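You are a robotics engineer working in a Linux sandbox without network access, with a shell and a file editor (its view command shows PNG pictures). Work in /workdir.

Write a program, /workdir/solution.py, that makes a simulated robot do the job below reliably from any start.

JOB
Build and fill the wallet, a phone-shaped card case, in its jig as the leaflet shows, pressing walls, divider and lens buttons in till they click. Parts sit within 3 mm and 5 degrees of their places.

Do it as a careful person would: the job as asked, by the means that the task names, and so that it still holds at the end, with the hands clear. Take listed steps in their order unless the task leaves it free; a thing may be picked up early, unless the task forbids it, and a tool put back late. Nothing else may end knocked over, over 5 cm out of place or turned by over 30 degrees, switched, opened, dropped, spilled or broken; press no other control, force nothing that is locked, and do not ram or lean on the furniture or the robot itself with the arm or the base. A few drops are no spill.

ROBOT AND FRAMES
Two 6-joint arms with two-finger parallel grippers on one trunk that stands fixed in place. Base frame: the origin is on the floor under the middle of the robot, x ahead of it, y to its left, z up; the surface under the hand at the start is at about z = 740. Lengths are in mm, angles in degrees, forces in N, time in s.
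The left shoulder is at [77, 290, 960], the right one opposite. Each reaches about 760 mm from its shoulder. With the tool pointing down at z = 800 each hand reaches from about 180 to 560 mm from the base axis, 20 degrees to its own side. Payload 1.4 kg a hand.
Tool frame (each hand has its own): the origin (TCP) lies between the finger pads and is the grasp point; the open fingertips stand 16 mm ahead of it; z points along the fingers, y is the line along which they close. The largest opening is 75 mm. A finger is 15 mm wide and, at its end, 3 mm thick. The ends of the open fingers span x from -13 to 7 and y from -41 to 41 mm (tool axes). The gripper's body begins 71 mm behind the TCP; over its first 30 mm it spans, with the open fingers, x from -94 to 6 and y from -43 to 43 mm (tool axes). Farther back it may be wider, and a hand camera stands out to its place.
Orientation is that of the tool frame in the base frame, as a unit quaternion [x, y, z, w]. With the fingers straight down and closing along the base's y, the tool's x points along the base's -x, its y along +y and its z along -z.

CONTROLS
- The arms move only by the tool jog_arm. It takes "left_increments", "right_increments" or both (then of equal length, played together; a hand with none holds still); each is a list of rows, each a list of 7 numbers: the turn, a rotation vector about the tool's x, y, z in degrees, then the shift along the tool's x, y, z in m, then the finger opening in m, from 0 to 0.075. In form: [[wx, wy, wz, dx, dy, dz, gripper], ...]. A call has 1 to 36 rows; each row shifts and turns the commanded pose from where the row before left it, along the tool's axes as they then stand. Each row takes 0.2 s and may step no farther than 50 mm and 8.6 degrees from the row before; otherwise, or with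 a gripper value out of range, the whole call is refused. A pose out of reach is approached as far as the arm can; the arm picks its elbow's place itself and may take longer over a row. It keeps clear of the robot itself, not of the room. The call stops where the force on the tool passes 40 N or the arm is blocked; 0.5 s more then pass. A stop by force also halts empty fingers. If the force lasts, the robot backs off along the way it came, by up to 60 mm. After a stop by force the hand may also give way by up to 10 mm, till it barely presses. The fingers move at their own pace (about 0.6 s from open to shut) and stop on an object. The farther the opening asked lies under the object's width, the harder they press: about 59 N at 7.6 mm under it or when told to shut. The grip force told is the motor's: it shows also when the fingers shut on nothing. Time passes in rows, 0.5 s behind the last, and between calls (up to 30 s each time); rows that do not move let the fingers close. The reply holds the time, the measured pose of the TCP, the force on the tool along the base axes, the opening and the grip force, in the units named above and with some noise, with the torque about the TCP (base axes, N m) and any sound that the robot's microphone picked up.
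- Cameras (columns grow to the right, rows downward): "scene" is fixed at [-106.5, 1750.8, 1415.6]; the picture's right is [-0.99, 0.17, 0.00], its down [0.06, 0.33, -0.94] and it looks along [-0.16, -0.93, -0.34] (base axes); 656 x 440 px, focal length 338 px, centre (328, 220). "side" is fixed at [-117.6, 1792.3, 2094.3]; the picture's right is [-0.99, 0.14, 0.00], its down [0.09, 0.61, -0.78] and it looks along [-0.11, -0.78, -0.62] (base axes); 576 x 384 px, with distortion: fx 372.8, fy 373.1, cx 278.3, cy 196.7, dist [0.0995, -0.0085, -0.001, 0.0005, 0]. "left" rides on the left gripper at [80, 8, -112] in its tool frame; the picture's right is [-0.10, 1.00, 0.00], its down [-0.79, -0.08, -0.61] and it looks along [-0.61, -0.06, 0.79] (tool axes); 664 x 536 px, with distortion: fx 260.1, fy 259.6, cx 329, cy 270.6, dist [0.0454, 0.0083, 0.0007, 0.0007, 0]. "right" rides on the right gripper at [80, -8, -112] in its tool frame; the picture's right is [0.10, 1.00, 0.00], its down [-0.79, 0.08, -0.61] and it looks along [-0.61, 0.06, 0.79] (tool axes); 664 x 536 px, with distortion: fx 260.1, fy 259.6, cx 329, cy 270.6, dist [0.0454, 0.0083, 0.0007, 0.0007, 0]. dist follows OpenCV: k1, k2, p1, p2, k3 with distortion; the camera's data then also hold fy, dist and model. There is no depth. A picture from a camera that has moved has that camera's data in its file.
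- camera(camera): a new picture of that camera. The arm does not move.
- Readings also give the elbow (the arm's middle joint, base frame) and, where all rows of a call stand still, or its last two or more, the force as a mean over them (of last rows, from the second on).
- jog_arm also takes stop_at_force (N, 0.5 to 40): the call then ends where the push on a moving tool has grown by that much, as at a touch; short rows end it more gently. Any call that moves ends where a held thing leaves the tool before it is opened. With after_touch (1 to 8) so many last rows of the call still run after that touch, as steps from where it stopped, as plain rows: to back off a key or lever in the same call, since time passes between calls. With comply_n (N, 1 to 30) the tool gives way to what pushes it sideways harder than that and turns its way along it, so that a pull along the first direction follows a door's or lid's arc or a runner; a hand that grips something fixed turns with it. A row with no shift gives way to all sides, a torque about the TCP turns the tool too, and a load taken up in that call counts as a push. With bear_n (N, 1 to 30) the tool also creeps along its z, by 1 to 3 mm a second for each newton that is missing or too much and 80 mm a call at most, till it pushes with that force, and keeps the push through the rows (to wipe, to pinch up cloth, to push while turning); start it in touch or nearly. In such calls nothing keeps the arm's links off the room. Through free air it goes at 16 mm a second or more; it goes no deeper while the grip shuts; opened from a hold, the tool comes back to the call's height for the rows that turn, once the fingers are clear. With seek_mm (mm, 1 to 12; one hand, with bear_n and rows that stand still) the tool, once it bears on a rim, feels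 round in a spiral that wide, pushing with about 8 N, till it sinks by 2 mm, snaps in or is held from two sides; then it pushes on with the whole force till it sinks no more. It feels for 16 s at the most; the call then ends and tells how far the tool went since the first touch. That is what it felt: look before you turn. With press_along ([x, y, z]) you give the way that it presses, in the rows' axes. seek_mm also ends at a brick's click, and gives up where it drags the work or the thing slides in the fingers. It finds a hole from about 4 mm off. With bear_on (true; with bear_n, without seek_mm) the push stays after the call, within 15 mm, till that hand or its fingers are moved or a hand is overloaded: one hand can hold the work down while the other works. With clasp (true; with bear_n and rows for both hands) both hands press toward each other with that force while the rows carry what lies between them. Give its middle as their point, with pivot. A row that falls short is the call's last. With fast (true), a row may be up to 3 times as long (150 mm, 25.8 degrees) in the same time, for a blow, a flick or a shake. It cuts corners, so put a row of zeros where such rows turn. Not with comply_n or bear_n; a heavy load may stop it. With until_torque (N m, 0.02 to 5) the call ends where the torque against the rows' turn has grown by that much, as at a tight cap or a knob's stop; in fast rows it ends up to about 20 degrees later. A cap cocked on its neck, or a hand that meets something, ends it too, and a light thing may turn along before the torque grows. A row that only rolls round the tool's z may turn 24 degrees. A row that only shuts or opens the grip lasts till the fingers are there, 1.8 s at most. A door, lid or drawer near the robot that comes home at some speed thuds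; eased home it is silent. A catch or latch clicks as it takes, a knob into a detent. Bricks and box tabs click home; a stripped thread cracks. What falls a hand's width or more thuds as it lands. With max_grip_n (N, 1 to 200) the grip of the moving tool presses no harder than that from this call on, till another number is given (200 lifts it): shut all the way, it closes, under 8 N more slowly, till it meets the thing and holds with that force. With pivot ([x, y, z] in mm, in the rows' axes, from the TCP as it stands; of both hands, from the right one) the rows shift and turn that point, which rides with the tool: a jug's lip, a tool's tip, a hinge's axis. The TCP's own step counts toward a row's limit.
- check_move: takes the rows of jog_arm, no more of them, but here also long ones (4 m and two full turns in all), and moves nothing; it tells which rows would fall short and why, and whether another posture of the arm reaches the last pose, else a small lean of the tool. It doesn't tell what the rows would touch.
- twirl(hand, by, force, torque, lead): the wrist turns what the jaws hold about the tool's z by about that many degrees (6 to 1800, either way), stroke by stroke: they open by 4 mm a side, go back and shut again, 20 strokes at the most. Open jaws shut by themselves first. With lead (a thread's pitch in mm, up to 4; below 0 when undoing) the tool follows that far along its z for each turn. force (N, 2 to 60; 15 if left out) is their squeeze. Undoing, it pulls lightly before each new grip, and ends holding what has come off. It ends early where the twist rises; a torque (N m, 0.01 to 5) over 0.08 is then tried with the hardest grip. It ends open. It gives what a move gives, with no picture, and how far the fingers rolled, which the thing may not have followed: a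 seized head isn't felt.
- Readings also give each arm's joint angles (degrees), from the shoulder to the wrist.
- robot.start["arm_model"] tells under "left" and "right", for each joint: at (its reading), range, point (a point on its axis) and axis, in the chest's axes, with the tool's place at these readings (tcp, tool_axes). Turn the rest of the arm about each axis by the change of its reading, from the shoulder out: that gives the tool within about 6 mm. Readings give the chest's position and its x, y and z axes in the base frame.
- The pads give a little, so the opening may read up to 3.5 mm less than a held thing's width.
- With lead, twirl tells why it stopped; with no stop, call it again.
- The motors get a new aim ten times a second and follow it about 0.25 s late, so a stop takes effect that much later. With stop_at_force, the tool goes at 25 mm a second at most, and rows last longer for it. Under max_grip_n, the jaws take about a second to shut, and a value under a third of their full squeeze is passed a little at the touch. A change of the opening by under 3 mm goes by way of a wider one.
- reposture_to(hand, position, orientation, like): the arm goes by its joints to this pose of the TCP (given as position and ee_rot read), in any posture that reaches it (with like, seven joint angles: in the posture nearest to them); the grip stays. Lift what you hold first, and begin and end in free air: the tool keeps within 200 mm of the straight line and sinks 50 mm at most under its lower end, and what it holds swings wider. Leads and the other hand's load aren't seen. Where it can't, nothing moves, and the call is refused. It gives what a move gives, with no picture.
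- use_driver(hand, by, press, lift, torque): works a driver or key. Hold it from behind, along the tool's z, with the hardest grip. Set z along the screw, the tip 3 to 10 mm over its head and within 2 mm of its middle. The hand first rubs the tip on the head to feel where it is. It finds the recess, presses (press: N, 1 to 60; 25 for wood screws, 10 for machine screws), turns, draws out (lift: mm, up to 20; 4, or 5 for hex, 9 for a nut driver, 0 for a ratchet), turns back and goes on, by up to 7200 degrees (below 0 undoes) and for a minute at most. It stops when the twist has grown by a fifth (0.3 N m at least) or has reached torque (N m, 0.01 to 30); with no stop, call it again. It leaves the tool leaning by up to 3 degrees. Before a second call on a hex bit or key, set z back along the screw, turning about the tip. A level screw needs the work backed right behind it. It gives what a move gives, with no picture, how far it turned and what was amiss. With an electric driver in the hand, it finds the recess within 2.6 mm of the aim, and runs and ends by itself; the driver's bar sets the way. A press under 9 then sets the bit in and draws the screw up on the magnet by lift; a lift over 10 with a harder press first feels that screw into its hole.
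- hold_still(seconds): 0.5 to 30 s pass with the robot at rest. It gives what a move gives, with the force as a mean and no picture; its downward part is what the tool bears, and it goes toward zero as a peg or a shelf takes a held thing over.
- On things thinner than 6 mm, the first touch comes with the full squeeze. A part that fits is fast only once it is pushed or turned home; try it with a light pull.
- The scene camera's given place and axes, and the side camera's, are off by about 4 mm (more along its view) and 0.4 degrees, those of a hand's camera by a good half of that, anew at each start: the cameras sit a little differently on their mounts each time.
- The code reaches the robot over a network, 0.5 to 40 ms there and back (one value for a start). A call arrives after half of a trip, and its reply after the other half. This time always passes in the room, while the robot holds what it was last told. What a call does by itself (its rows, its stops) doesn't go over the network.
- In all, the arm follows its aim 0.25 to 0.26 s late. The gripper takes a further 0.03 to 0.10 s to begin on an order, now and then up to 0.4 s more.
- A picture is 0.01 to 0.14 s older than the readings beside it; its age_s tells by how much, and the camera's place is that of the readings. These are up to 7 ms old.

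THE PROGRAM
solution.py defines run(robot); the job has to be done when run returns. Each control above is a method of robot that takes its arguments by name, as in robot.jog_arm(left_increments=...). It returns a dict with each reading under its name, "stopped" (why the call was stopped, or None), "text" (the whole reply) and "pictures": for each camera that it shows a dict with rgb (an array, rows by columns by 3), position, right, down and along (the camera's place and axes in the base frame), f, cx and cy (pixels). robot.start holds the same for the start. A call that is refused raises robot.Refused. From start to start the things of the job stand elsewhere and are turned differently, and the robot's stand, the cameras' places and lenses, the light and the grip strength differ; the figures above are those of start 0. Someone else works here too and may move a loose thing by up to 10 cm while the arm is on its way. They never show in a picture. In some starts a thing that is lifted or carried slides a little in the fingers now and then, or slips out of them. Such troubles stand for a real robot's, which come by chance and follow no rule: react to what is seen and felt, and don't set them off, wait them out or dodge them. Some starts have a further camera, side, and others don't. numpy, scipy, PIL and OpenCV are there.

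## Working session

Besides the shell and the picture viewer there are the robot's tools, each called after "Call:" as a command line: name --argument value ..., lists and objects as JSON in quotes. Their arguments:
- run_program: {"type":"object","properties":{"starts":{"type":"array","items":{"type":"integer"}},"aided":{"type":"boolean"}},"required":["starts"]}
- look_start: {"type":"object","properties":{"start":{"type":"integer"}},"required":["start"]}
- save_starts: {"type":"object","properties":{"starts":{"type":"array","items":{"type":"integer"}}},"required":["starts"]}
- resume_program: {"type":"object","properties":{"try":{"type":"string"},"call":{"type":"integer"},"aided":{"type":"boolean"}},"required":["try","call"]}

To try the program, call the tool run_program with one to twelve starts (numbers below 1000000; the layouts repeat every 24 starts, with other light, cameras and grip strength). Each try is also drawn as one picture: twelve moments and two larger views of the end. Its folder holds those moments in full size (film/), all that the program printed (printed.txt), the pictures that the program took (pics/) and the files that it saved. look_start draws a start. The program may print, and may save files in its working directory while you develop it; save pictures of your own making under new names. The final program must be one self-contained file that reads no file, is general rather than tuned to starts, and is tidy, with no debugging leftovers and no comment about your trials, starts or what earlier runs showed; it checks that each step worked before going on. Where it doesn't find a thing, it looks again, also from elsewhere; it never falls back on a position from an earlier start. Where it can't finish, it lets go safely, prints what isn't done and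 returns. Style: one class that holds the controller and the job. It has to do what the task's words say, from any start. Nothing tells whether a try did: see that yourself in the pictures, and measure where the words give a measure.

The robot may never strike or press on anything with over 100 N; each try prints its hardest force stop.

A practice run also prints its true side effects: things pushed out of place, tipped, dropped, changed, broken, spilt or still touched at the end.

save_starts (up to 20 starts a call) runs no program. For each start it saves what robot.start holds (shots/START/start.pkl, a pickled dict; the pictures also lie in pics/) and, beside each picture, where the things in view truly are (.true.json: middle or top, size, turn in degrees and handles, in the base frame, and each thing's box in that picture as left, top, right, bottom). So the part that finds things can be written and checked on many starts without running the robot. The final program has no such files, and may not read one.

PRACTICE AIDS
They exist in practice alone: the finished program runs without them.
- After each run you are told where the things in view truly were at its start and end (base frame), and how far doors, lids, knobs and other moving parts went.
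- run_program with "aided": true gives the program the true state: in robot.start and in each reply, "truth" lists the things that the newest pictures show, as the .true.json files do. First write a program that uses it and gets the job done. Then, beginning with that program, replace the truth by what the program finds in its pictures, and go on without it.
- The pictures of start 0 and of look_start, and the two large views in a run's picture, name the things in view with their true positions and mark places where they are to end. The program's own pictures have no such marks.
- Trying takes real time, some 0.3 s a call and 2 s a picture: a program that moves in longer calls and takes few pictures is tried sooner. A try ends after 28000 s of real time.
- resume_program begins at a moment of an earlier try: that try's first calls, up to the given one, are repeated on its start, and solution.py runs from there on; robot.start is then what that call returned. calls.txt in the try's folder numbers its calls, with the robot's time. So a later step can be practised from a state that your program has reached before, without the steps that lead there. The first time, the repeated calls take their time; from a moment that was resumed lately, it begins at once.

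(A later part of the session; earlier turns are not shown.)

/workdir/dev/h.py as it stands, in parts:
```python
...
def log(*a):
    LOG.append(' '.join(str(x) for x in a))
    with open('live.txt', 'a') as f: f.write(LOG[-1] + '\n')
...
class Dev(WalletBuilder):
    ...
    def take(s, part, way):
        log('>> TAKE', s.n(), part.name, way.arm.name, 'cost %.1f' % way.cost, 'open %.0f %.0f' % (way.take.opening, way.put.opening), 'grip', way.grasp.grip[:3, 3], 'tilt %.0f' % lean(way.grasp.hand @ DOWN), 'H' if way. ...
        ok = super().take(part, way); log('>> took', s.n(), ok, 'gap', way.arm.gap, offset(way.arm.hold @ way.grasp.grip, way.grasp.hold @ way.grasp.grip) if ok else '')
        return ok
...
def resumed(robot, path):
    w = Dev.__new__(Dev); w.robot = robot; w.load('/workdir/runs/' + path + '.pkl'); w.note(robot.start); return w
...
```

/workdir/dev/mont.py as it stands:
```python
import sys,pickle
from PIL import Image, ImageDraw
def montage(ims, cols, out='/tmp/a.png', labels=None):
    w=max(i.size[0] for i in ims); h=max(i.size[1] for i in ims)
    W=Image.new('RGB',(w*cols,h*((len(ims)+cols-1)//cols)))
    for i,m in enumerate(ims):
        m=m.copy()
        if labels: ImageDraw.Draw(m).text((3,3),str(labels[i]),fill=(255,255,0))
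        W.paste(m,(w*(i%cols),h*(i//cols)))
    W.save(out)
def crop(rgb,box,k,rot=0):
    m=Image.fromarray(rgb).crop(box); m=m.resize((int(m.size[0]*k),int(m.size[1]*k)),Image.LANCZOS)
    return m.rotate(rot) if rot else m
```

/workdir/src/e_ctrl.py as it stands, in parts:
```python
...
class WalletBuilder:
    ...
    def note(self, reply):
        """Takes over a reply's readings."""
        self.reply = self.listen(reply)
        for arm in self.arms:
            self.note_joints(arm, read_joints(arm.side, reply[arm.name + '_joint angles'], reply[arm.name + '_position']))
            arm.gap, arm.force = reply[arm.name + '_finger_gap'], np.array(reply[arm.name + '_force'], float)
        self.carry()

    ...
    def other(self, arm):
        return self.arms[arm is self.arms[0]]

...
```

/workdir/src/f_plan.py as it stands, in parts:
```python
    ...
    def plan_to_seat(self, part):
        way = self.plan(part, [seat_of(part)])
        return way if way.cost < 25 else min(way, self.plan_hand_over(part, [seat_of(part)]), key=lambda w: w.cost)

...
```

```bash
cd /workdir && cat src/f_find.py src/f_plan.py dev/h.py dev/full.py dev/mk.sh dev/ed.py
```

```text
    # ------------------------------------------------------------ finding the parts

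    def identify(self, part, pose, views):
        """The best fit of a part about a pose, over the ways that it may be rolled there."""
        centre, others = (part.shape.lo + part.shape.hi) / 2, self.things(part)
        rolls = {'strip': (0, -30, 30, -90, 90, 180), 'lens': (0, -30, 30)}.get(part.kind, (0,))
        seeds = [pose @ shift(*centre) @ turn(x=roll) @ shift(*-centre) for roll in rolls]
        seeds += [resting(part.shape, seed, others, {'strip': (0, .4), 'lens': (0, 0)}.get(part.kind, (.6, .4))) for seed in seeds]
        seeds += [part.pose] if part.pose is not None else []
        fits = [fit_shape(part.shape, seed, views, others, (6, 4, 3, 2, 1.5, 1.2, 1.2),
                          stiffness(seed, (4, 4, 3), (8, 8 if part.kind == 'lens' else 5, 5))) for seed in seeds]
        best = max(fits, key=lambda fit: fit.share * fit.count ** .25)
        rested = resting(part.shape, best.pose, others, (0, .1) if part.kind == 'strip' else (.1, .1))
        fit = fit_shape(part.shape, rested, views, others, (2, 1.5, 1.2), stiffness(np.eye(4), (2, 2, .05), (.2, .2, 3)))
        return fit if fit.share > best.share - .1 else best

    def find(self, part, views, x=(-440, 440), y=(TABLE_EDGE, 230), tries=4):
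        """The best fit of a part to what the views show in a region; its merit tells how sure that is."""
        views = [view for view in views if view and view.trust > .4]
        comparisons = [compare(view, self.things(part), self.scenery) for view in views]
        attitudes = {'lens': ((0, 1), (55, .9), (100, .6)), 'end': ((0, 1), (180, .8))}.get(part.kind, ((0, 1),))
        places = sorted([(score * likely, pose) for roll, likely in attitudes for score, pose in
                         search_shape(part.shape, turn(x=roll), comparisons, x, y, (747, 754, 761))], key=lambda place: -place[0])
        centre, best, tried = (part.shape.lo + part.shape.hi) / 2, Record(merit=0.), []
        taken = [middle(other) for other in self.things(part)[2:] if other.kind == part.kind == 'lens'] + part.not_at
        for score, pose in places:
            spot = apply(pose, centre)
            if len(tried) == tries or score < best.merit:
                break
            if any(norm((spot - other)[:2]) < 11 for other in taken) or any(near(pose, other, 8, 30) for other in tried):
                continue
            tried.append(pose)
            showing = [view for view in views if shows(view, project(view, spot))]
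            fit = self.identify(part, pose, sorted(showing, key=lambda view: norm(view.pose[:3, 3] - spot))[:3])
            fit.score, fit.merit = score, score * min(1, fit.share / .7) ** 2
            best = max(best, fit, key=lambda f: f.merit)
        return best

    def survey(self):
        """Views of the whole table from above."""
        if not self.overview:
            self.overview = [self.inspect(np.array((x * side, y, 750.)), 280)
                             for side in (-1, 1) for x, y in ((90, -105), (280, -105), (280, 75), (90, 75))]
        return self.overview

    def take_stock(self):
        """Finds the leaflet and the parts that lie about, the large ones first."""
        views = [view for view in self.survey() if view and view.trust > .4]
        pose = search_leaflet([compare(view, self.things(), []) for view in views])
        self.scenery = [] if pose is None else [Record(shape=leaflet_shape(), pose=pose)]
        for part in sorted(self.parts, key=lambda part: (part.kind != 'end', -part.shape.hi[0])):
            if part.pose is None:
                fit = self.find(part, views)
                part.pose = fit.pose if fit.merit > .1 else None

    def lose(self, part):
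        """Forgets where a part is."""
        part.last_place = part.last_place if part.pose is None else middle(part)
        part.pose, self.overview = None, []
        part.on_stand = part.landmark = part.examined = part.done = False

    def search(self, part):
        """Looks for a part round the place where it was last known, then all over the table."""
        fit, place, part.last_place = Record(merit=0.), part.last_place, None
        if place is not None:
            views = [self.inspect(np.r_[place[:2] + (x, 0), 750], 260) for x in (-60, 60)]
            fit = self.find(part, views, place[0] + (-170, 170), np.maximum(place[1] + (-170, 170), TABLE_EDGE))
        if fit.merit < .45:
            fit = max(fit, self.find(part, self.survey()), key=lambda f: f.merit)
        part.pose = fit.pose if fit.merit > .05 else None

    def close_ups(self, place, distance=180):
        views = [self.inspect(place, distance)]
        return [view for view in views + [self.inspect(place, distance, unlike=[v for v in views if v])] if view and view.trust > .4]

    def examine(self, part):
        """Makes sure of a loose part's pose from two sides, close up."""
        for attempt in range(6):
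            if part.on_stand or part.examined:
                return True
            if part.pose is None:
                self.search(part)
            if part.pose is None:
                self.overview, part.not_at = [], []
                continue
            place, reach = middle(part), np.array((-1, 1)) * (norm(part.shape.hi - part.shape.lo) / 2 + 30)
            fit = self.find(part, self.close_ups(place), place[0] + reach, place[1] + reach)
            if fit.merit > .14:
                part.pose, part.examined, part.not_at = fit.pose, True, []
            else:
                if not part.not_at:
                    self.lose(part)
                part.pose, part.not_at = None, part.not_at + [place]
        return part.examined

    def confirm(self, part, view):
        """Checks in a new view that a part is where it was, and refines that."""
        free = ((2, 2, .1), (.2, .2, 3)) if part.on_stand else ((2, 2, .2), (.7, .7, 2))
        fit = self.refit(part, [view], stiffness(frame(R=part.pose[:3, :3] if part.on_stand else np.eye(3)), *free))
        if fit.share < .4:
            self.lose(part)
            return False
        part.pose = fit.pose
        return True

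    # ------------------------------------------------------------ choosing how to take a part

    def loose(self, but):
        return [part for part in self.things(but)[2:] if not (part.on_stand or part.done)]

    def crowding(self, part, pose, width, spares, swept=None):
        """What it costs that the hand comes down to this pose, the best opening for it, and the loose parts that are
        in the way of the hand or of the points swept."""
        loose, best = self.loose(part), (np.inf, width + spares[-1], [])
        fixed = [thing for thing in self.things(part) + self.scenery if not any(thing is other for other in loose)]
        for spare in spares:
            points = apply(pose, hand_points(min(width + spare, 75)))
            fingers, body = points[:-len(BODY_POINTS)], points[-len(BODY_POINTS):]
            fingers = np.vstack([fingers, fingers + (0, 0, 3), fingers + (0, 0, 8)])
            room = min(self.room(fingers, fixed), self.room(body, fixed) - 8)
            if room > -.4:
                fingers = fingers if swept is None else np.vstack([fingers, swept])
                blockers = [other for other in loose
                            if clearance(other.shape, apply(inv(other.pose), np.vstack([fingers, body])), 3).min() < 2.5]
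                cost = 4 * max(0, 1 - room / 2) ** 2 + 12 * len(blockers) + (spares[0] - spare) / 4
                best = min(best, (cost, min(width + spare, 75), blockers), key=lambda choice: choice[0])
        return best

    def swept(self, part, pose):
        """Points in the space that a part needs to rise from a pose."""
        points = apply(pose, part.shape.points)
        inner = (points + points.mean(0)) / 2
        return np.vstack([p + (0, 0, z) for p in (points, inner, (points + inner) / 2) for z in (3, 7, 12)])

    def takings(self, part, arm, grasp):
        """The poses in which the arm could take the part with this grasp, cheapest first."""
        found = []
        for spin, (twist, cost) in itertools.product(spins(part), twists(part)):
            pose = part.pose @ spin @ grasp.grip @ twist @ grasp.hand
            cost += awkward(pose)
            if cost < 6 + min([c for c, _ in found], default=20):
                found.append((cost + self.strain(arm, pose), pose))
        return sorted([f for f in found if f[0] < np.inf], key=lambda f: f[0])[:4]

    def puttings(self, part, arm, grasp, goals):
        """The goals at which the arm could put the part with this grasp, cheapest first."""
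        found = []
        for goal in (goal @ spin for goal in goals for spin in spins(part)):
            cost = awkward(goal @ inv(grasp.hold))
            if cost < np.inf:
                found.append((cost + self.strain(arm, goal @ inv(grasp.hold)), goal))
        return sorted([f for f in found if f[0] < np.inf], key=lambda f: f[0])[:4]

    def best_taking(self, part, grasp, takings):
        best = Record(cost=np.inf)
        for cost, pose in takings:
            if cost < best.cost:
                more, opening, blockers = self.crowding(part, pose, grasp.width, (13, 7), self.swept(part, part.pose))
                if cost + more < best.cost:
                    best = Record(cost=cost + more, pose=pose, opening=opening, blockers=blockers)
        return best

    def best_putting(self, part, grasp, puttings):
        best, handling = Record(cost=np.inf), HANDLING[part.kind]
        for cost, goal in puttings:
            if cost < best.cost:
                drop = handling.lead + .2 - grasp.grip[2, 3] if handling.flat else 0
                more, opening, blockers = self.crowding(part, shift(z=drop) @ goal @ inv(grasp.hold), grasp.width,
                                                        (2.6,) if handling.flat else (9, 5, 2.6), self.swept(part, goal))
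                if cost + more < best.cost:
                    best = Record(cost=cost + more, goal=goal, opening=opening, blockers=blockers)
        return best

    def plan(self, part, goals):
        """The best way for one arm to take a part and put it at one of the goals."""
        options = []
        for arm, grasp in itertools.product(self.arms, grasps(part)):
            puttings = self.puttings(part, arm, grasp, goals)
            takings = puttings and self.takings(part, arm, grasp)
            if takings:
                options.append((grasp.cost + takings[0][0] + puttings[0][0], arm, grasp, takings, puttings))
        best = Record(cost=np.inf)
        for least, arm, grasp, takings, puttings in sorted(options, key=lambda option: option[0])[:80]:
            if least < best.cost:
                take, put = self.best_taking(part, grasp, takings), self.best_putting(part, grasp, puttings)
                if grasp.cost + take.cost + put.cost < best.cost:
                    best = Record(cost=grasp.cost + take.cost + put.cost, arm=arm, grasp=grasp, take=take, put=put, second=None)
        return best

    def meeting(self, arm, first, second):
        """The cost and the pose of the part at which an arm can best pass it from its grasp to the other arm's."""
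        hands = [inv(grasp.hold) for grasp in (first, second)]
        giver, taker = (apply(hand, hand_points(grasp.width + 14)) for hand, grasp in zip(hands, (first, second)))
        n = len(BODY_POINTS)
        if apart(giver, taker) < 9 or min(apart(giver[-n:], taker), apart(giver, taker[-n:])) < 24:
            return np.inf, None
        up, across = -unit(hands[0][:3, 2] + hands[1][:3, 2]), unit(hands[1][:3, 2] - hands[0][:3, 2]) * arm.side
        level = frame(R=np.array([np.cross(across, up), across, up])) @ shift(*-(hands[0] @ TIP)[:3, 3])
        options = []
        for x, angle, tilt in itertools.product((350, 420), (-40, -20, 0, 20, 40), (-20, 0, 20)):
            pose = inv(self.board_pose()) @ shift(x, 0, 830) @ turn(y=-tilt) @ turn(z=angle) @ level
            options.append((self.strain(arm, pose @ hands[0]) + self.strain(self.other(arm), pose @ hands[1])
                            + (angle / 40) ** 2 + (tilt / 20) ** 2, pose))
        return min(options, key=lambda option: option[0])

    def plan_hand_over(self, part, goals):
        """The best way for one arm to take a part and for the other to take it over and put it at one of the goals."""
        best = Record(cost=np.inf)
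        for arm in self.arms if part.kind == 'strip' else ():
            lists = []
            for hand, choose, poses in ((arm, self.best_taking, self.takings), (self.other(arm), self.best_putting, self.puttings)):
                found = [(g, poses(part, hand, g, *[goals] * (hand is not arm))) for g in grasps(part)]
                found = sorted([(g, p) for g, p in found if p], key=lambda f: f[0].cost + f[1][0][0])[:30]
                lists.append([(g, choose(part, g, p)) for g, p in found])
            pairs = [(first.cost + take.cost + second.cost + put.cost + 6, first, take, second, put)
                     for (first, take), (second, put) in itertools.product(*lists)]
            for cost, first, take, second, put in sorted(pairs, key=lambda pair: pair[0]):
                if cost + 1 >= best.cost:
                    break
                for spin in spins(part):
                    turned = Record(**{**vars(second), 'grip': spin @ second.grip, 'hold': second.hold @ inv(spin)})
                    more, pose = self.meeting(arm, first, turned)
                    if cost + more < best.cost:
                        best = Record(cost=cost + more, arm=arm, grasp=first, take=take, second=turned, meeting=pose,
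                                      put=Record(**{**vars(put), 'goal': put.goal @ inv(spin)}))
        return best

    def plan_to_seat(self, part):
        way = self.plan(part, [seat_of(part)])
        return way if way.cost < 25 else min(way, self.plan_hand_over(part, [seat_of(part)]), key=lambda w: w.cost)

    def spots(self, part):
        """Free, level places near both arms where a part could be set down, some for each way that it may be turned."""
        pitch, grid = 3., level_grid((-330, 330), (-240, 130), 3., BOARD_Z)
        ground = heights(grid.reshape(-1, 3), self.things(part) + self.scenery).reshape(grid.shape[:2]).astype(np.float32)
        base = apply(self.board_pose(), grid)
        level = (cv2.morphologyEx(ground, cv2.MORPH_GRADIENT, np.ones((3, 3))) < .5) & (ground < BOARD_Z + .5)
        level &= (base[..., 0] > 215) & ((np.abs(grid[..., 0]) > 100) | (np.abs(grid[..., 1]) > 55))
        free = cv2.distanceTransform(np.pad(level, 1).astype(np.uint8), cv2.DIST_L2, 3)[1:-1, 1:-1] * pitch
        order = np.argsort(norm(base[..., :2] - (370, 0)).ravel() - 4 * np.minimum(free, 25).ravel())
        order = order[free.ravel()[order] > 8][::3]
        attitudes = [np.eye(4), turn(x=90)] if part.kind in ('strip', 'lens') and lean(part.pose) > 50 else [np.eye(4)]
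        found = []
        for attitude, angle in itertools.product(attitudes, range(0, 360, 30)):
            pose, taken = turn(z=angle) @ attitude @ shift(*-(part.shape.lo + part.shape.hi) / 2), []
            outline = apply(pose, part.shape.points[::3])[:, :2]
            for place in grid.reshape(-1, 3)[order]:
                i, j = np.clip(((outline + place[:2] - grid[0, 0, :2]) / pitch).round().astype(int), 0, (219, 123)).T
                if free[j, i].min() > 8 and all(norm(place - other) > 90 for other in taken):
                    taken.append(place)
                    found.append(resting(part.shape, shift(*place) @ pose, [self.board], (.5 * (part.kind == 'end'), 0)))
                if len(taken) == 2:
                    break
        return found

    def plan_parking(self, part):
        """The best way to set a part down elsewhere so that it can go on to its seat from there."""
        spots, here, best = self.spots(part), (part.pose, part.on_stand), Record(cost=np.inf)
        for _ in range(10):
            way = self.plan(part, spots)
            if way.cost >= best.cost:
                break
            spots = [spot for spot in spots if not any(near(spot @ spin, way.put.goal, 60, 10) for spin in spins(part))]
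            part.pose, part.on_stand = way.put.goal, False
            onward = self.plan_to_seat(part).cost
            part.pose, part.on_stand = here
            way.cost += min(onward, 60)
            best = min(best, way, key=lambda w: w.cost)
            if onward < 25:
                break
        return best


# ================================================================ dev harness
import pickle, time, os, sys, traceback
np.set_printoptions(suppress=True, linewidth=200, precision=2)
LOG = []; FITS = 'fits'
def log(*a):
    LOG.append(' '.join(str(x) for x in a))
    with open('live.txt', 'a') as f: f.write(LOG[-1] + '\n')
class Proxy:
    def __init__(s, robot):
        s.r = robot; s.start = robot.start; s.Refused = robot.Refused; s.calls = []; s.truth = robot.start.get('truth')
    def __getattr__(s, name):
        def call(**kw):
            t = time.time(); r = getattr(s.r, name)(**kw)
            if r.get('truth'): s.truth = r['truth']
            s.calls.append((name, kw, {k: ({c: {a: b for a, b in p.items() if a != 'rgb'} for c, p in v.items()} if k == 'pictures' else v) for k, v in r.items()}, time.time() - t))
            return r
        return call
def odd(text):
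    return [l for l in text.split('\n') if l and not l.startswith(('left_', 'right_', 'clock', 'chest', 'right joints', 'left joints', 'truth'))]
class Dev(WalletBuilder):
    def n(s): return len(s.robot.calls) + getattr(s, 'before', 0)
    def jog(s, arm, aims, **o):
        ok = super().jog(arm, aims, **o)
        log(s.n(), 'jog', arm.name[0], len(aims), o or '', 'tip', (s.tool(arm) @ TIP)[:3, 3], 'F', arm.force, 'gap', arm.gap, s.reply[arm.name + '_finger_force'], s.reply['stopped'] or '', *odd(s.reply['text']))
        return ok
    def locate(s, arm, view, *a):
        g = s.tool(arm); super().locate(arm, view, *a)
        log(s.n(), 'look', arm.name[0], 'trust %.2f' % view.trust, 'innov', offset(s.tool(arm) @ TIP, g @ TIP))
    def converge(s, arm, miss, *a):
        n = s.n(); ok = super().converge(arm, miss, *a)
        log('   converge', ok, s.n() - n, '%.2f' % miss())
        return ok
    def refit(s, part, views, *a, **k):
        f = super().refit(part, views, *a, **k)
        log('   refit', part.name, len(views), 'share %.2f n %d' % (f.share, f.count), 'moved', offset(f.pose, part.pose))
        for v in views: s.draw(v, [f], part.name, part)
        return f
    def find(s, part, views, *a, **k):
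        f = super().find(part, views, *a, **k)
        if not f.merit: log('>> find', s.n(), part.name, 'NONE'); return f
        c = apply(f.pose, (part.shape.lo + part.shape.hi) / 2)
        log('>> find', s.n(), part.name, len(views), '%.2f/%.2f' % (f.score, f.share), 'lean %.0f' % lean(f.pose), c.round(), s.near_truth(part, f.pose) or '')
        for v in sorted([v for v in views if v], key=lambda v: norm(v.pose[:3, 3] - c))[:2]: s.draw(v, [f], part.name, part)
        return f
    def lose(s, part): log('>> LOSE', s.n(), part.name); super().lose(part)
    def sight(s, part):
        m = super().sight(part); log('>> sight', s.n(), m, s.near_truth(part, part.seat) or ''); return m
    def follow(s, host, views):
        p = host.pose; super().follow(host, views); log('>> follow', s.n(), host.name, misplaced_(host.pose, host.seat))
    def tuck(s, part, *a): log('>> TUCK', s.n(), a[1]); super().tuck(part, *a)
    def rub(s, part, *a): log('>> RUB', s.n(), part.name, *a); super().rub(part, *a)
    def park(s, part): log('>> PARK', s.n(), part.name); super().park(part)
    def lay_aside(s, arm): log('>> ASIDE', s.n()); super().lay_aside(arm)
    def hand_over(s, way): log('>> HANDOVER', s.n()); r = super().hand_over(way); log('>> handed', s.n(), r and r.name); return r
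    def calibrate(s, arm): r = super().calibrate(arm); log('>> calib', s.n(), r, offset(arm.mount, arm.given_mount)); return r
    def near_truth(s, part, pose):
        c = apply(s.board_pose() @ pose, (part.shape.lo + part.shape.hi) / 2)
        ts = [t for t in s.robot.truth or [] if TRUE_NAME(part) in t['name']]
        t = min(ts, key=lambda t: norm(t['centre'] - c), default=None)
        return t and (t['centre'], t['yaw'], t['tilt'])
    def take(s, part, way):
        log('>> TAKE', s.n(), part.name, way.arm.name, 'cost %.1f' % way.cost, 'open %.0f %.0f' % (way.take.opening, way.put.opening), 'grip', way.grasp.grip[:3, 3], 'tilt %.0f' % lean(way.grasp.hand @ DOWN), 'H' if way.second else '')
        ok = super().take(part, way); log('>> took', s.n(), ok, 'gap', way.arm.gap, offset(way.arm.hold @ way.grasp.grip, way.grasp.hold @ way.grasp.grip) if ok else '')
        return ok
    def measure(s, arm, watched=False):
        h, part = arm.hold, arm.held; ok = super().measure(arm, watched); log('>> measure', s.n(), ok, watched, 'changed', offset(arm.hold @ arm.grasp.grip, h @ arm.grasp.grip))
        return ok
    def land(s, arm, hold, goal, within, newtons):
        n = s.n(); r = super().land(arm, hold, goal, within, newtons); s.landed = goal if arm.held else None; log('>> land', n, s.n(), 'Fz', arm.force[2], 'clicks', s.clicks)
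        return r
    def look(s, arm):
        v = super().look(arm)
        if getattr(s, 'landed', None) is not None and arm.held: log('>>    at', misplaced(arm.held, s.landed))
        s.landed = None
        return v
    def install(s, part):
        s.keep('k%d' % [p is part for p in s.parts].index(True)); ok = super().install(part)
        log('>> DONE' if ok else '>> FAILED', s.n(), part.name, s.near_truth(part, part.seat) or '', 'clock', s.reply['clock']); return ok
    def draw(s, view, fits, name, part=None):
        k = 3; c = project(view, apply(fits[0].pose, (fits[0].shape.lo + fits[0].shape.hi) / 2))
        pts = project(view, apply(fits[0].pose, fits[0].shape.points)); w = int(np.clip(np.abs(pts - c).max() + 15, 45, 200)); k = 170 / w
        M = np.array([[k, 0, -(c[0] - w) * k], [0, k, -(c[1] - .8 * w) * k]])
        im = cv2.warpAffine(((view.rgb / 255.) ** .8 * 255).astype(np.uint8), M, (340, 272), flags=cv2.INTER_CUBIC)
        for f in fits:
            e = visible_edges(view, f, [t for t in s.things() if t is not part])
            for p in project(view, apply(f.pose, e.points)) @ M[:, :2].T + M[:, 2]:
                cv2.circle(im, (int(p[0] * 8), int(p[1] * 8)), 5, (255, 0, 0), -1, cv2.LINE_AA, 3)
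        cv2.putText(im, '%d %s %.2f' % (s.n(), name, fits[0].share), (3, 14), 0, .45, (255, 255, 0))
        os.makedirs(FITS, exist_ok=True); cv2.imwrite('%s/%04d_%d.jpg' % (FITS, s.n(), len(LOG)), im[..., ::-1], [1, 93])
    def keep(s, name):
        r = s.robot; s.robot = None
        pickle.dump((s.__dict__, len(r.calls) + getattr(s, 'before', 0)), open(name + '.pkl', 'wb')); s.robot = r
        log('KEEP', name, len(r.calls) + getattr(s, 'before', 0))
    def load(s, path):
        r = s.robot; d, n = pickle.load(open(path, 'rb')); s.__dict__.update(d); s.robot = r; s.before = n
    def true(s, name):
        out = []
        for t in s.robot.truth:
            if name in t['name']: out.append(t)
        return out
def run(robot):
    p = Proxy(robot); t0 = time.time()
    try:
        experiment(p)
    except Exception:
        log(traceback.format_exc()); print(traceback.format_exc()[-900:])
    open('log.txt', 'w').write('\n'.join(LOG) + '\n')
    pickle.dump(({k: ({c: {a: b for a, b in q.items() if a != 'rgb'} for c, q in v.items()} if k == 'pictures' else v) for k, v in p.start.items()}, p.calls), open('calls.pkl', 'wb'))
    print('calls', len(p.calls), 'real %.0f s' % (time.time() - t0), 'in calls %.0f s' % sum(c[3] for c in p.calls))
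def resumed(robot, path):
    w = Dev.__new__(Dev); w.robot = robot; w.load('/workdir/runs/' + path + '.pkl'); w.note(robot.start); return w
def misplaced_(a, b): return offset(inv(b) @ a, np.eye(4))[[0, 1, 5]]
def TRUE_NAME(part): return {'strip': 'divider' if 'div' in part.name else 'long wall', 'lens': 'lens', 'cover': 'cover', 'insert': 'insert', 'pin': 'eject'}.get(part.kind, ' '.join(part.name.split()[:2]).replace(' card', ' travel'))
def experiment(robot):
    if not RESUME: return Dev(robot).work()
    w = resumed(robot, RESUME)
    for part in w.parts[FIRST:LAST]:
        if not w.install(part): log('>> FAILED', part.name); break
#!/bin/bash
# usage: dev/mk.sh [experiment.py]
cd /workdir
if [ -n "$1" ]; then cat src/*.py dev/h.py "$@" > solution.py; else cat src/*.py > solution.py; fi
python3 -m py_compile solution.py && wc -l solution.py
import sys
def sub(f, a, b, n=1):
    p='/workdir/'+f; s=open(p).read()
    assert s.count(a)>=1, ('missing', f, a[:60])
    assert n is None or s.count(a)==n, ('count', s.count(a), f, a[:60])
    open(p,'w').write(s.replace(a,b))
def method(f, name, new):
    """replace a def (function or method) by name"""
    import re
    p='/workdir/'+f; L=open(p).read().split('\n')
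    i=[k for k,l in enumerate(L) if re.match(r'\s*def '+name+r'\(',l)]; assert len(i)==1,(name,i); i=i[0]
    ind=len(L[i])-len(L[i].lstrip()); j=i+1
    while j<len(L) and (not L[j].strip() or len(L[j])-len(L[j].lstrip())>ind): j+=1
    while not L[j-1].strip(): j-=1
    new=new.strip('\n').split('\n') if new.strip() else []
    if not new:
        while j<len(L)-1 and not L[j].strip(): j+=1
    L[i:j]=new; open(p,'w').write('\n'.join(L))
```

```bash
cd /workdir && cat src/a_geom.py src/c_vision.py
```

```text
"""Builds and fills the card case wallet with two soft arms.

Lengths are in mm and angles in degrees. Poses are 4 x 4 matrices. Unless a name says
otherwise they are in the board's frame: x along the parts board toward its cards, y across
it toward the leaflet, z the height over the floor.

The joint readings are some degrees off, so the hand cameras do the measuring: each picture
is located by the edges of the board, and each part by its own edges in those pictures.
"""
import itertools
from types import SimpleNamespace as Record

import cv2
import numpy as np
from scipy.optimize import linprog
from scipy.spatial.distance import cdist
from scipy.spatial.transform import Rotation


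# ---------------------------------------------------------------- poses

def rot(v):
    return cv2.Rodrigues(np.radians(np.asarray(v, float)))[0]


def rotvec(T):
    return np.degrees(cv2.Rodrigues(np.ascontiguousarray(T[:3, :3]))[0].ravel())


def frame(p=(0, 0, 0), R=np.eye(3)):
    T = np.eye(4)
    T[:3, :3], T[:3, 3] = R, p
    return T


def shift(x=0, y=0, z=0):
    return frame((x, y, z))


def turn(x=0, y=0, z=0):
    return frame(R=rot((x, y, z)))


def inv(T):
    return frame(-T[:3, :3].T @ T[:3, 3], T[:3, :3].T)


def apply(T, points):
    return np.asarray(points, float) @ T[:3, :3].T + T[:3, 3]


def norm(v):
    return np.linalg.norm(v, axis=-1)


def unit(v):
    return v / (norm(v)[..., None] + 1e-12)


def nudge(T, d):
    """T shifted by d[:3] and turned about its own origin by d[3:], both in the outer axes."""
    return frame(T[:3, 3] + d[:3], rot(d[3:]) @ T[:3, :3])


def offset(T, T0):
    """The nudge that takes T0 to T."""
    return np.r_[T[:3, 3] - T0[:3, 3], rotvec(T[:3, :3] @ T0[:3, :3].T)]


def near(T, T0, mm, degrees):
    d = offset(T, T0)
    return norm(d[:3]) <= mm and norm(d[3:]) <= degrees


def lean(T):
    """The angle between a pose's z and the vertical."""
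    return np.degrees(np.arccos(np.clip(T[2, 2], -1, 1)))


def heading(T):
    return np.degrees(np.arctan2(T[1, 0] - T[0, 1], T[0, 0] + T[1, 1]))


# ---------------------------------------------------------------- shapes

def arc(x, y, r, start, end, n=5):
    a = np.radians(np.linspace(start, end, n + 1))
    return np.c_[x + r * np.cos(a), y + r * np.sin(a)]


def box(x, y, w, h, r=0, n=5):
    """A rectangle about (x, y); r rounds its corners in n steps."""
    corners = enumerate(((1, -1), (1, 1), (-1, 1), (-1, -1)))
    return np.vstack([arc(x + i * (w / 2 - r), y + j * (h / 2 - r), r, 90 * k - 90, 90 * k, n if r else 0)
                      for k, (i, j) in corners])


def notched(x, y, w, h, cut, side=1):
    """A rectangle with one corner cut off."""
    w, h = w / 2, h / 2
    return np.array([(w, -h), (w, h - cut), (w - cut, h), (-w, h), (-w, -h)]) * (1, side) + (x, y)


def disc(x, y, r):
    return arc(x, y, r, 0, 360, 20)[:-1]


def make_shape(*layers, pitch=2.0):
    """A rigid thing of layers (outlines, bottom, top, colour), with points along all its edges."""
    shape = Record(layers=[])
    points, along = [], []
    for rings, z0, z1, colour in layers:
        start = np.vstack(rings)
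        run = np.vstack([np.roll(r, -1, 0) - r for r in rings])
        before = np.vstack([r - np.roll(r, 1, 0) for r in rings])
        shape.layers.append(Record(start=start, run=run, colour=np.array(colour, float),
                                   lo=np.r_[start.min(0), z0], hi=np.r_[start.max(0), z1]))
        for p, d, b in zip(start, run, before):
            n = norm(d) / pitch
            n = max(1, round(min(n, 20 + n / 3)))
            for z in (z0, z1) if z1 - z0 > 1.2 else (z1,):
                points += [(*(p + d * (i + .5) / n), z) for i in range(n)]
                along += [(*unit(d), 0)] * n
            if z1 - z0 > 2 and unit(d) @ unit(b) < .8:
                n = max(1, round((z1 - z0) / pitch))
                points += [(*p, z0 + (z1 - z0) * (i + .5) / n) for i in range(n)]
                along += [(0, 0, 1)] * n
    shape.points, shape.along = np.array(points), np.array(along, float)
    shape.lo = np.min([layer.lo for layer in shape.layers], 0)
    shape.hi = np.max([layer.hi for layer in shape.layers], 0)
    return shape


def cast(shape, origin, rays, depth):
    """Shortens depth to where each ray meets the shape; gives those rays' mask, colours and normals."""
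    hit, colours, normals = np.zeros(len(rays), bool), np.zeros_like(rays), np.zeros_like(rays)
    per = 1 / np.where(np.abs(rays) < 1e-9, 1e-9, rays)

    def crossing(bounds, k):
        a, b = (bounds.lo - origin - .01) * per[k], (bounds.hi - origin + .01) * per[k]
        enter, leave = np.minimum(a, b).max(1), np.maximum(a, b).min(1)
        return k[(enter <= leave) & (enter < depth[k]) & (leave > 0)]

    some = crossing(shape, np.arange(len(rays)))
    for layer in shape.layers if len(some) else ():
        k = crossing(layer, some)
        if not len(k):
            continue
        d, e, w = rays[k], layer.run, layer.start - origin[:2]
        across = d[:, :1] * e[:, 1] - d[:, 1:2] * e[:, 0]
        across[np.abs(across) < 1e-12] = 1e-12
        side = (w[:, 0] * e[:, 1] - w[:, 1] * e[:, 0]) / across
        share = (w[:, 0] * d[:, 1:2] - w[:, 1] * d[:, :1]) / across
        on = (share >= 0) & (share < 1)
        cap = (np.where(d[:, 2] < 0, layer.hi[2], layer.lo[2]) - origin[2]) * per[k, 2]
        cap[((on & (side > cap[:, None])).sum(1) % 2 == 0) | (cap <= 0)] = np.inf
        z = origin[2] + side * d[:, 2:]
        side = np.where(on & (z >= layer.lo[2]) & (z <= layer.hi[2]) & (side > 0), side, np.inf)
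        facing = np.c_[unit(e[side.argmin(1)])[:, ::-1] * (1, -1), np.zeros(len(k))]
        facing[cap <= side.min(1)] = (0, 0, 1)
        facing *= -np.sign((facing * d).sum(1))[:, None]
        first = np.minimum(cap, side.min(1))
        nearer = first < depth[k]
        k = k[nearer]
        depth[k], colours[k], normals[k], hit[k] = first[nearer], layer.colour, facing[nearer], True
    return hit, colours, normals


def clearance(shape, points, limit=15.):
    """How far each point lies outside the shape (below 0: inside), up to limit."""
    out = np.full(len(points), limit)
    some = np.flatnonzero(((points > shape.lo - limit) & (points < shape.hi + limit)).all(1))
    for layer in shape.layers if len(some) else ():
        k = some[((points[some] > layer.lo - limit) & (points[some] < layer.hi + limit)).all(1)]
        if not len(k):
            continue
        w, e = points[k, None, :2] - layer.start, layer.run
        share = np.clip((w * e).sum(2) / (e * e).sum(1), 0, 1)
        flat = norm(w - share[..., None] * e).min(1)
        spans = (w[..., 1] < 0) != (w[..., 1] < e[:, 1])
        left = (e[:, 0] * w[..., 1] > e[:, 1] * w[..., 0]) == (e[:, 1] > 0)
        flat[(spans & left).sum(1) % 2 == 1] *= -1
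        high = np.maximum(layer.lo[2] - points[k, 2], points[k, 2] - layer.hi[2])
        apart = np.where((flat > 0) & (high > 0), np.hypot(flat, high), np.maximum(flat, high))
        out[k] = np.minimum(out[k], apart)
    return out


# ---------------------------------------------------------------- pictures

REACHES = (5, 3.5, 2.5, 1.8, 1.3, 1.2)    # how many pixels an edge is sought from its place, round by round


def make_view(picture):
    """A picture with its lens; read is where the joints put the camera, pose where it truly is."""
    rgb = picture['rgb']
    axes = np.array([picture['right'], picture['down'], picture['along']]).T
    read = frame(picture['position'], Rotation.from_matrix(axes).as_matrix())
    lens = np.array([[picture['f'], 0, picture['cx']], [0, picture.get('fy', picture['f']), picture['cy']], [0, 0, 1]])
    return Record(rgb=rgb, image=cv2.GaussianBlur(rgb.astype(np.float32), (0, 0), .6), lens=lens,
                  dist=np.array(picture.get('dist', np.zeros(5)), float), size=np.array(rgb.shape[1::-1]),
                  hidden=np.zeros(rgb.shape[:2], np.uint8), read=read, pose=read, trust=0.)


def project(view, points, pose=None):
    q = apply(inv(view.pose if pose is None else pose), points)
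    z = np.maximum(q[..., 2], 1e-3)
    x, y = np.clip(q[..., 0] / z, -2, 2), np.clip(q[..., 1] / z, -2, 2)
    k1, k2, p1, p2, k3 = view.dist
    r = x * x + y * y
    gain = np.maximum(1 + r * (k1 + r * (k2 + r * k3)), .7)
    x, y = x * gain + 2 * p1 * x * y + p2 * (r + 2 * x * x), y * gain + p1 * (r + 2 * y * y) + 2 * p2 * x * y
    return np.stack([x * view.lens[0, 0] + view.lens[0, 2], y * view.lens[1, 1] + view.lens[1, 2]], -1)


def rays_at(view, pixels):
    q = cv2.undistortPoints(np.asarray(pixels, float).reshape(-1, 1, 2), view.lens, view.dist).reshape(-1, 2)
    return unit(np.c_[q, np.ones(len(q))] @ view.pose[:3, :3].T)


def on_plane(view, pixels, z):
    rays, origin = rays_at(view, pixels), view.pose[:3, 3]
    return origin + rays * ((z - origin[2]) / np.minimum(rays[:, 2], -1e-3))[:, None]


def sample(image, pixels):
    """The image at a two-dimensional array of pixels."""
    return cv2.remap(image, pixels.astype(np.float32), None, cv2.INTER_CUBIC, borderMode=cv2.BORDER_REPLICATE)


def hide_hand(view, camera, gap, own):
    """Marks what a hand covers; camera is the view's pose in that hand's frame."""
    hulls = [(np.array(hull) + (0, gap / 2, 0)) * (1, side, 1) for side, hull in itertools.product((-1, 1), FINGER)]
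    if own:
        view.hidden[int(project(view, np.array((6., 0, -56)), camera)[1]):] = 1
    else:
        hulls += [BODY_POINTS[:48], BODY_POINTS[48:]]
    for hull in hulls:
        hull = hull[apply(inv(camera), hull)[:, 2] > 15]
        if len(hull) > 2:
            outline = cv2.convexHull(project(view, hull, camera).round().astype(np.int32))
            cv2.fillConvexPoly(view.hidden, outline, 1)
            cv2.polylines(view.hidden, [outline], True, 1, 4 if own else 7)


def shows(view, pixels):
    q = np.clip(pixels.round().astype(int), 0, view.size - 1)
    return ((pixels > 4) & (pixels < view.size - 5)).all(-1) & (view.hidden[q[..., 1], q[..., 0]] == 0)


def trace(origin, rays, things):
    """For each ray: how far it gets, the colour that it should show, and the index of the thing that it meets."""
    depth, colour, who = np.full(len(rays), 1e6), np.tile(np.array(TABLE, float), (len(rays), 1)), np.full(len(rays), -1)
    for i, thing in enumerate(things):
        hit, colours, normals = cast(thing.shape, apply(inv(thing.pose), origin), rays @ thing.pose[:3, :3], depth)
        light = .55 + .45 * np.clip(normals[hit] @ thing.pose[2, :3], -.3, 1)
        colour[hit], who[hit] = colours[hit] * light[:, None], i
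    return depth, colour, who


def edge_normals(view, points, along, pixels):
    return unit(project(view, points + .2 * along) - pixels)[:, ::-1] * (1, -1)


def visible_edges(view, thing, others, contrast=12):
    """The thing's edge points that the view should show (own frame), and the colour step across each."""
    points = apply(thing.pose, thing.shape.points)
    pixels = project(view, points)
    k = np.flatnonzero(shows(view, pixels))
    step = np.zeros((0, 3))
    if len(k):
        across = .35 * edge_normals(view, points[k], thing.shape.along[k] @ thing.pose[:3, :3].T, pixels[k])
        rays = rays_at(view, np.vstack([pixels[k] + across, pixels[k] - across]))
        depth, colour, who = trace(view.pose[:3, 3], rays, [thing] + [t for t in others if t is not thing])
        far, step = norm(points[k] - view.pose[:3, 3]), colour[:len(k)] - colour[len(k):]
        good = (depth.reshape(2, -1).min(0) > far * .995 - 1.2) & (who.reshape(2, -1) == 0).any(0)
        good &= norm(step) > contrast
        k, step = k[good], step[good]
    return Record(points=thing.shape.points[k], along=thing.shape.along[k], step=step)


def match_edges(view, points, along, step, reach):
    """Looks across each edge point for its colour step. Gives the miss in pixels, the step's strength,
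    and the pixels that the point moves across its edge for each mm along x, y and z."""
    pixels = project(view, points)
    across = edge_normals(view, points, along, pixels)
    at = np.arange(-np.ceil(reach) - 1.5, np.ceil(reach) + 1.6, .5)
    line, aside = pixels[:, None] + at[:, None] * across[:, None], .8 * (across[:, ::-1] * (1, -1))[:, None]
    profile = sum(sample(view.image, line + i * aside) for i in (-1, 0, 1)) / 3
    profile = np.einsum('nkc,nc->nk', profile, unit(step))
    slope = profile[:, 2:] - profile[:, :-2]
    before, here, after, at = slope[:, :-2], slope[:, 1:-1], slope[:, 2:], at[2:-2]
    merit = np.minimum(here, .25 * norm(step)[:, None] + .2 * here) * np.exp(-.5 * (at / reach) ** 2)
    merit *= (here >= before) & (here >= after) & (here > 0)
    best = np.arange(len(points)), merit.argmax(1)
    found = merit[best] > 0
    miss = at[best[1]] + .25 * (before - after)[best] / np.minimum((before - 2 * here + after)[best], -1e-6)
    moves = np.stack([((project(view, points + .05 * e) - pixels) * across).sum(1) / .05 for e in np.eye(3)], 1)
    return miss * found, here[best] * found, moves


def stiffness(pose, mm, degrees):
    """The weight of a belief that a pose holds to so many mm and degrees, along and about its own axes."""
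    axes = np.kron(np.eye(2), pose[:3, :3])
    return axes @ np.diag(np.r_[np.broadcast_to(mm, 3), np.broadcast_to(degrees, 3)] ** -2.) @ axes.T


def solve_edges(levers, miss, strength, moves, reach, belief, wish):
    """The nudge that best closes the misses, drawn toward wish by belief; and how well each point then fits."""
    J = np.c_[moves, np.radians(np.cross(levers, moves))]
    d, clear = np.zeros(6), np.clip(strength / 12, 0, 1) ** 2
    for r in (1.8 * reach, 1.2 * reach, .85 * reach):
        w = clear * np.clip(1 - ((miss - J @ d) / r) ** 2, 0, 1) ** 2
        weight = J.T @ (J * w[:, None]) + belief
        d = np.linalg.solve(weight, J.T @ (w * miss) + belief @ wish)
    return d, np.clip(strength / 8, 0, 1) * np.exp(-.5 * ((miss - J @ d) / .6) ** 2), weight


def locate_camera(view, pose, guess, marks, things, reaches, belief):
    """Moves the camera from pose till the marks' edges fit. The result's trust tells how many of them do."""
    view = Record(**{**vars(view), 'pose': pose, 'trust': 0., 'weight': belief})
    for i, reach in enumerate(reaches):
        if i in (0, len(reaches) - 2):
            seen = [(t.pose, visible_edges(view, t, things)) for t in marks]
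            points = np.vstack([apply(T, e.points) for T, e in seen])
            along = np.vstack([e.along @ T[:3, :3].T for T, e in seen])
            step = np.vstack([e.step for _, e in seen])
        if len(points) < 30:
            return view
        miss, strength, moves = match_edges(view, points, along, step, reach)
        d, fits, view.weight = solve_edges(points - view.pose[:3, 3], miss, strength, -moves, reach,
                                           belief, offset(guess, view.pose))
        view.pose = nudge(view.pose, d)
    view.trust = np.average(fits, weights=np.minimum(norm(step), 100))
    return view


def fit_shape(shape, pose, views, others, reaches, belief, contrast=12):
    """Moves a shape from pose till its edges fit the views. The result's share tells how many of them do."""
    thing = Record(shape=shape, pose=pose, share=0., count=0, weight=belief)
    for i, reach in enumerate(reaches):
        if i % 3 == 0 or i == len(reaches) - 1:
            seen = [(v, visible_edges(v, thing, others, contrast)) for v in views]
            seen = [(v, e) for v, e in seen if len(e.points)]
        if not seen:
            thing.share = 0.
            return thing
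        R = thing.pose[:3, :3]
        found = [match_edges(v, apply(thing.pose, e.points), e.along @ R.T, e.step, reach) for v, e in seen]
        levers = np.vstack([e.points for _, e in seen]) @ R.T
        d, fits, thing.weight = solve_edges(levers, *map(np.concatenate, zip(*found)), reach,
                                            belief, offset(pose, thing.pose))
        thing.pose = nudge(thing.pose, d)
    thing.share = np.average(fits, weights=np.minimum(norm(np.vstack([e.step for _, e in seen])), 100))
    thing.count = fits.sum()
    return thing


def search_camera(view, start, guess, spread, marks, things):
    """Locates the camera about a guess with this spread, beginning at start and, where the spread is wide, round it."""
    values, axes = np.linalg.eigh(spread)
    steps, view = (axes * np.sqrt(values)).T, Record(**{**vars(view), 'pose': guess})
    probes = on_plane(view, view.size * [(.25, .15), (.75, .15), (.25, .45), (.75, .45)], BOARD_Z)
    probes = guess[:3, 3] + unit(probes - guess[:3, 3]) * np.minimum(norm(probes - guess[:3, 3]), 500)[:, None]
    swing = np.array([(project(view, probes, nudge(guess, d)) - project(view, probes)).ravel() for d in steps]) / 2
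    mix, pixels, _ = np.linalg.svd(swing, full_matrices=False)
    first = np.clip(2.5 * norm(pixels), 2.5, 18)
    reaches = (*np.geomspace(first, 1.2, int(2 + 2.4 * np.log(first))), 1.2)
    beginnings = [np.zeros(6)]
    for size, step in zip(pixels[:3], mix.T @ steps):
        beginnings += [i * step for i in (-1.2, 1.2) if size > 4]
    best = None
    for d in beginnings:
        found = locate_camera(view, nudge(start, d), guess, marks, things, reaches, np.linalg.inv(spread))
        best = found if best is None or found.trust > best.trust else best
        if best.trust > .65:
            break
    return best
```

```bash
cd /workdir && cat dev/show.sh dev/seg.sh dev/trk.py dev/fits.py dev/lib.py; ls runs; ls runs/025_start3 | head -30; grep KEEP runs/025_start3/live.txt | tr '\n' ' '; echo; grep KEEP runs/025_start7/live.txt | tr '\n' ' '
```

```text
#!/bin/bash
# usage: dev/show.sh RUNPREFIX PATTERN [width]
for d in /workdir/runs/$1*; do echo "== $(basename $d)"; grep -E "$2" $d/live.txt | sed 's/  */ /g; s/\[ /[/g; s/ \]/]/g; s/^>> //; s/\.0,/,/g' | cut -c1-${3:-130}; done
#!/bin/bash
# usage: dev/seg.sh RUN FROM TO [width]
d=$(ls -d /workdir/runs/$1* | head -1)
awk -v a=$2 -v b=$3 '$1 ~ /^[0-9]+$/ {n=$1} n>=a && n<=b' $d/live.txt | sed 's/  */ /g; s/\[ /[/g; s/ \]/]/g; s/\.0,/,/g; s/ trust / /; s/ innov / /; s/max_grip_n/g/' | cut -c1-${4:-120}
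import pickle,sys,glob
d=glob.glob(f'/workdir/runs/{sys.argv[1]}*')[0]
st,c=pickle.load(open(d+'/calls.pkl','rb'))
lo,hi=(int(x) for x in sys.argv[3].split('-')) if len(sys.argv)>3 else (0,9999)
last={}
for i,x in enumerate(c):
    seen={}
    for t in x[2].get('truth') or []:
        if any(k in t['name'] for k in sys.argv[2].split(',')):
            seen.setdefault(t['name'],[]).append(([int(v) for v in t['centre']],int(t['yaw']),t['tilt']))
    for n,v in seen.items():
        if last.get(n)!=v and lo<=i+1<=hi: print(i+1,x[0][:3],n[:10],str(v).replace(' ',''))
        last[n]=v
import sys,glob,os
exec(open('/workdir/dev/mont.py').read())
d=sys.argv[1] if sys.argv[1].startswith('/') else glob.glob(f'/workdir/runs/{sys.argv[1]}*')[0]+'/fits'
fs=sorted(glob.glob(d+'/*.jpg'),key=lambda f:[int(x) for x in os.path.basename(f)[:-4].split('_')])
if len(sys.argv)>2:
    keep=set()
    for t in sys.argv[2].split(','):
        a=[int(x) for x in t.split('-')]; keep|=set(range(a[0],a[-1]+1))
    fs=[f for f in fs if int(os.path.basename(f)[:4]) in keep]
montage([Image.open(f) for f in fs[:16]],min(4,len(fs))); print(len(fs))
import glob,pickle,json,time,os
exec(compile("".join(open(f).read() for f in sorted(glob.glob("/workdir/src/*.py"))),"src","exec"))
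exec(open('/workdir/dev/mont.py').read())
np.set_printoptions(suppress=True,linewidth=200,precision=2)
def overlay(view,things,others,k=2,c=None,w=100,gam=.7):
    im=np.array(Image.fromarray(np.clip((view.rgb/255.)**gam*255,0,255).astype(np.uint8)).resize([int(x*k) for x in view.size],Image.LANCZOS))
    for i,t in enumerate(things):
        e=visible_edges(view,t,others)
        for p in (project(view,apply(t.pose,e.points))+.5)*k-.5:
            cv2.circle(im,(int(round(p[0]*8)),int(round(p[1]*8))),5,[(255,0,0),(0,255,0),(0,255,255)][i%3],-1,cv2.LINE_AA,3)
    im=Image.fromarray(im)
    return im if c is None else im.crop([int(k*x) for x in (c[0]-w,c[1]-w*.75,c[0]+w,c[1]+w*.75)])
class Fake:
    def __init__(s,start): s.start=start; s.pic=None
    def camera(s,camera): return s.pic or s.start
def start_of(n): return pickle.load(open(f'/workdir/shots/{n}/start.pkl','rb'))
def truth_of(n):
    T={}
    for f in glob.glob(f'/workdir/shots/{n}/pics/*.true.json'):
        for t in json.load(open(f))['things']: T[t['name'],tuple(t['centre'])]=t
    return list(T.values())
def load_run(run):
    d=glob.glob(f'/workdir/runs/{run}*')[0]
    S,C=pickle.load(open(d+'/calls.pkl','rb'))
    fs=[f for f in sorted(glob.glob(d+'/pics/*.png'),key=lambda f:int(os.path.basename(f).split('_')[0])) if not os.path.basename(f).startswith('000')]
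    class Lazy(dict):
        def __missing__(s,k): return np.array(Image.open(s['file']).convert('RGB'))
    for c in S.get('pictures',{}): S['pictures'][c]=Lazy(S['pictures'][c],file=f'{d}/pics/000_{c}.png')
    cams=[c for c in C if c[0]=='camera']
    for c,f in zip(cams,fs[-len(cams):]):
        h=c[1]['camera']; c[2]['pictures'][h]=Lazy(c[2]['pictures'][h],file=f)
    return d,S,C
class Replay:
    class Refused(Exception): pass
    def __init__(s,run): s.dir,s.start,s.C=load_run(run); s.i=0; s.stop=10**9
    def __getattr__(s,name):
        def call(**kw):
            if s.i>=min(s.stop,len(s.C)): raise StopIteration
            c=s.C[s.i]; s.i+=1
            assert c[0]==name,(s.i,c[0],name)
            return c[2]
        return call
def revive(d):
    v=Record(**d); v.image=cv2.GaussianBlur(v.rgb.astype(np.float32),(0,0),.6); return v
def shown(run,name): return [revive(d) for d in pickle.load(open(glob.glob(f'/workdir/runs/{run}*')[0]+f'/show_{name}.pkl','rb'))]
def unpack(d):
    d=dict(d); d['rgb']=cv2.imdecode(d.pop('png'),1); d['hidden']=cv2.imdecode(d.pop('hid'),0); return revive(d)
SURVEYS=[0,1,2,4,6,7,8,9,11,12,15,23]
def survey_of(n):
    D=pickle.load(open(glob.glob(f'/workdir/runs/*_start{n}/survey.pkl')[-1],'rb'))
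    w=WalletBuilder(Fake(start_of(n))); w.errors[:3]=D['board']
    D['views']=[unpack(v) for v in D['survey']]; D['first']=[unpack(v) for v in D['first']]
    return w,D
003_start3
004_start3
005_start3
006_start3
007_start11
007_start12
007_start23
008_start3
009_start3
009_start4
009_start5
010_start3
011_start3
011_start4
012_start3
013_start3
014_start3
015_start3
016_start3
017_start3
018_start3
019_start0
019_start1
019_start11
019_start12
019_start15
019_start2
019_start23
019_start4
019_start6
019_start7
019_start8
019_start9
020_start3
020_start7
021_start3
021_start7
022_start3
023_start3
024_start3
024_start7
025_start3
025_start7
calls.pkl
calls.txt
film
film.png
fits
k0.pkl
k1.pkl
k10.pkl
k11.pkl
k12.pkl
k13.pkl
k2.pkl
k3.pkl
k4.pkl
k5.pkl
k6.pkl
k7.pkl
k8.pkl
k9.pkl
live.txt
log.txt
pics
printed.txt
solution.py
KEEP k0 36 KEEP k1 69 KEEP k2 112 KEEP k3 149 KEEP k4 180 KEEP k5 220 KEEP k6 249 KEEP k7 284 KEEP k8 620 KEEP k9 666 KEEP k10 705 KEEP k11 738 KEEP k12 767 KEEP k13 798 
KEEP k0 36 KEEP k1 94 
```

```bash
cd /workdir && cat > dev/e17.py <<'EOF'
class Got(Exception): pass
def experiment(robot):
    w = resumed(robot, '025_start3/k0')
    part = w.parts[0]; way = w.plan_to_seat(part); arm = way.arm
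    def stop(*a): raise Got
    o = w.other(arm)
    def timed(a, opening, rows=None, **k):
        t = w.reply['clock']; g = a.gap
        r = robot.jog_arm(**{a.name + '_increments': rows or [[0] * 6 + [opening / 1000]]}, **k); w.note(r); a.opening = opening
        return '%.1f>%.1f=%.1f(%.1fs %.0fN)' % (g, opening, a.gap, r['clock'] - t, r[a.name + '_finger_force'])
    for d in (1, 2, 2.7, 3.3, 4, 5, 7):
        out = []
        for i in range(4):
            timed(o, 15); out.append(timed(o, 15 + d))
        log('>> free', d, *out)
    w.rise = stop
    try: w.take(part, way)
    except Got: pass
    for grip in (18, 6):
        for d in (2, 3.5, 4.2, 5, 6, 8):
            out = []
            for i in range(4):
                timed(arm, 33, max_grip_n=6); timed(arm, 0, max_grip_n=grip); out.append(timed(arm, arm.gap + d))
            log('>> held', grip, d, *out)
    for d in (2, 3.5, 5):
        out = []
        for i in range(4):
            timed(arm, 33, max_grip_n=6); timed(arm, 0, max_grip_n=18); g = arm.gap + d
            out.append(timed(arm, g, [[0, 0, 0, 0, 0, .0003 * (-1) ** i, g / 1000]])); out.append(timed(arm, g))
        log('>> moving', d, *out)
EOF
dev/mk.sh dev/e17.py
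```

```text
1989 solution.py
```

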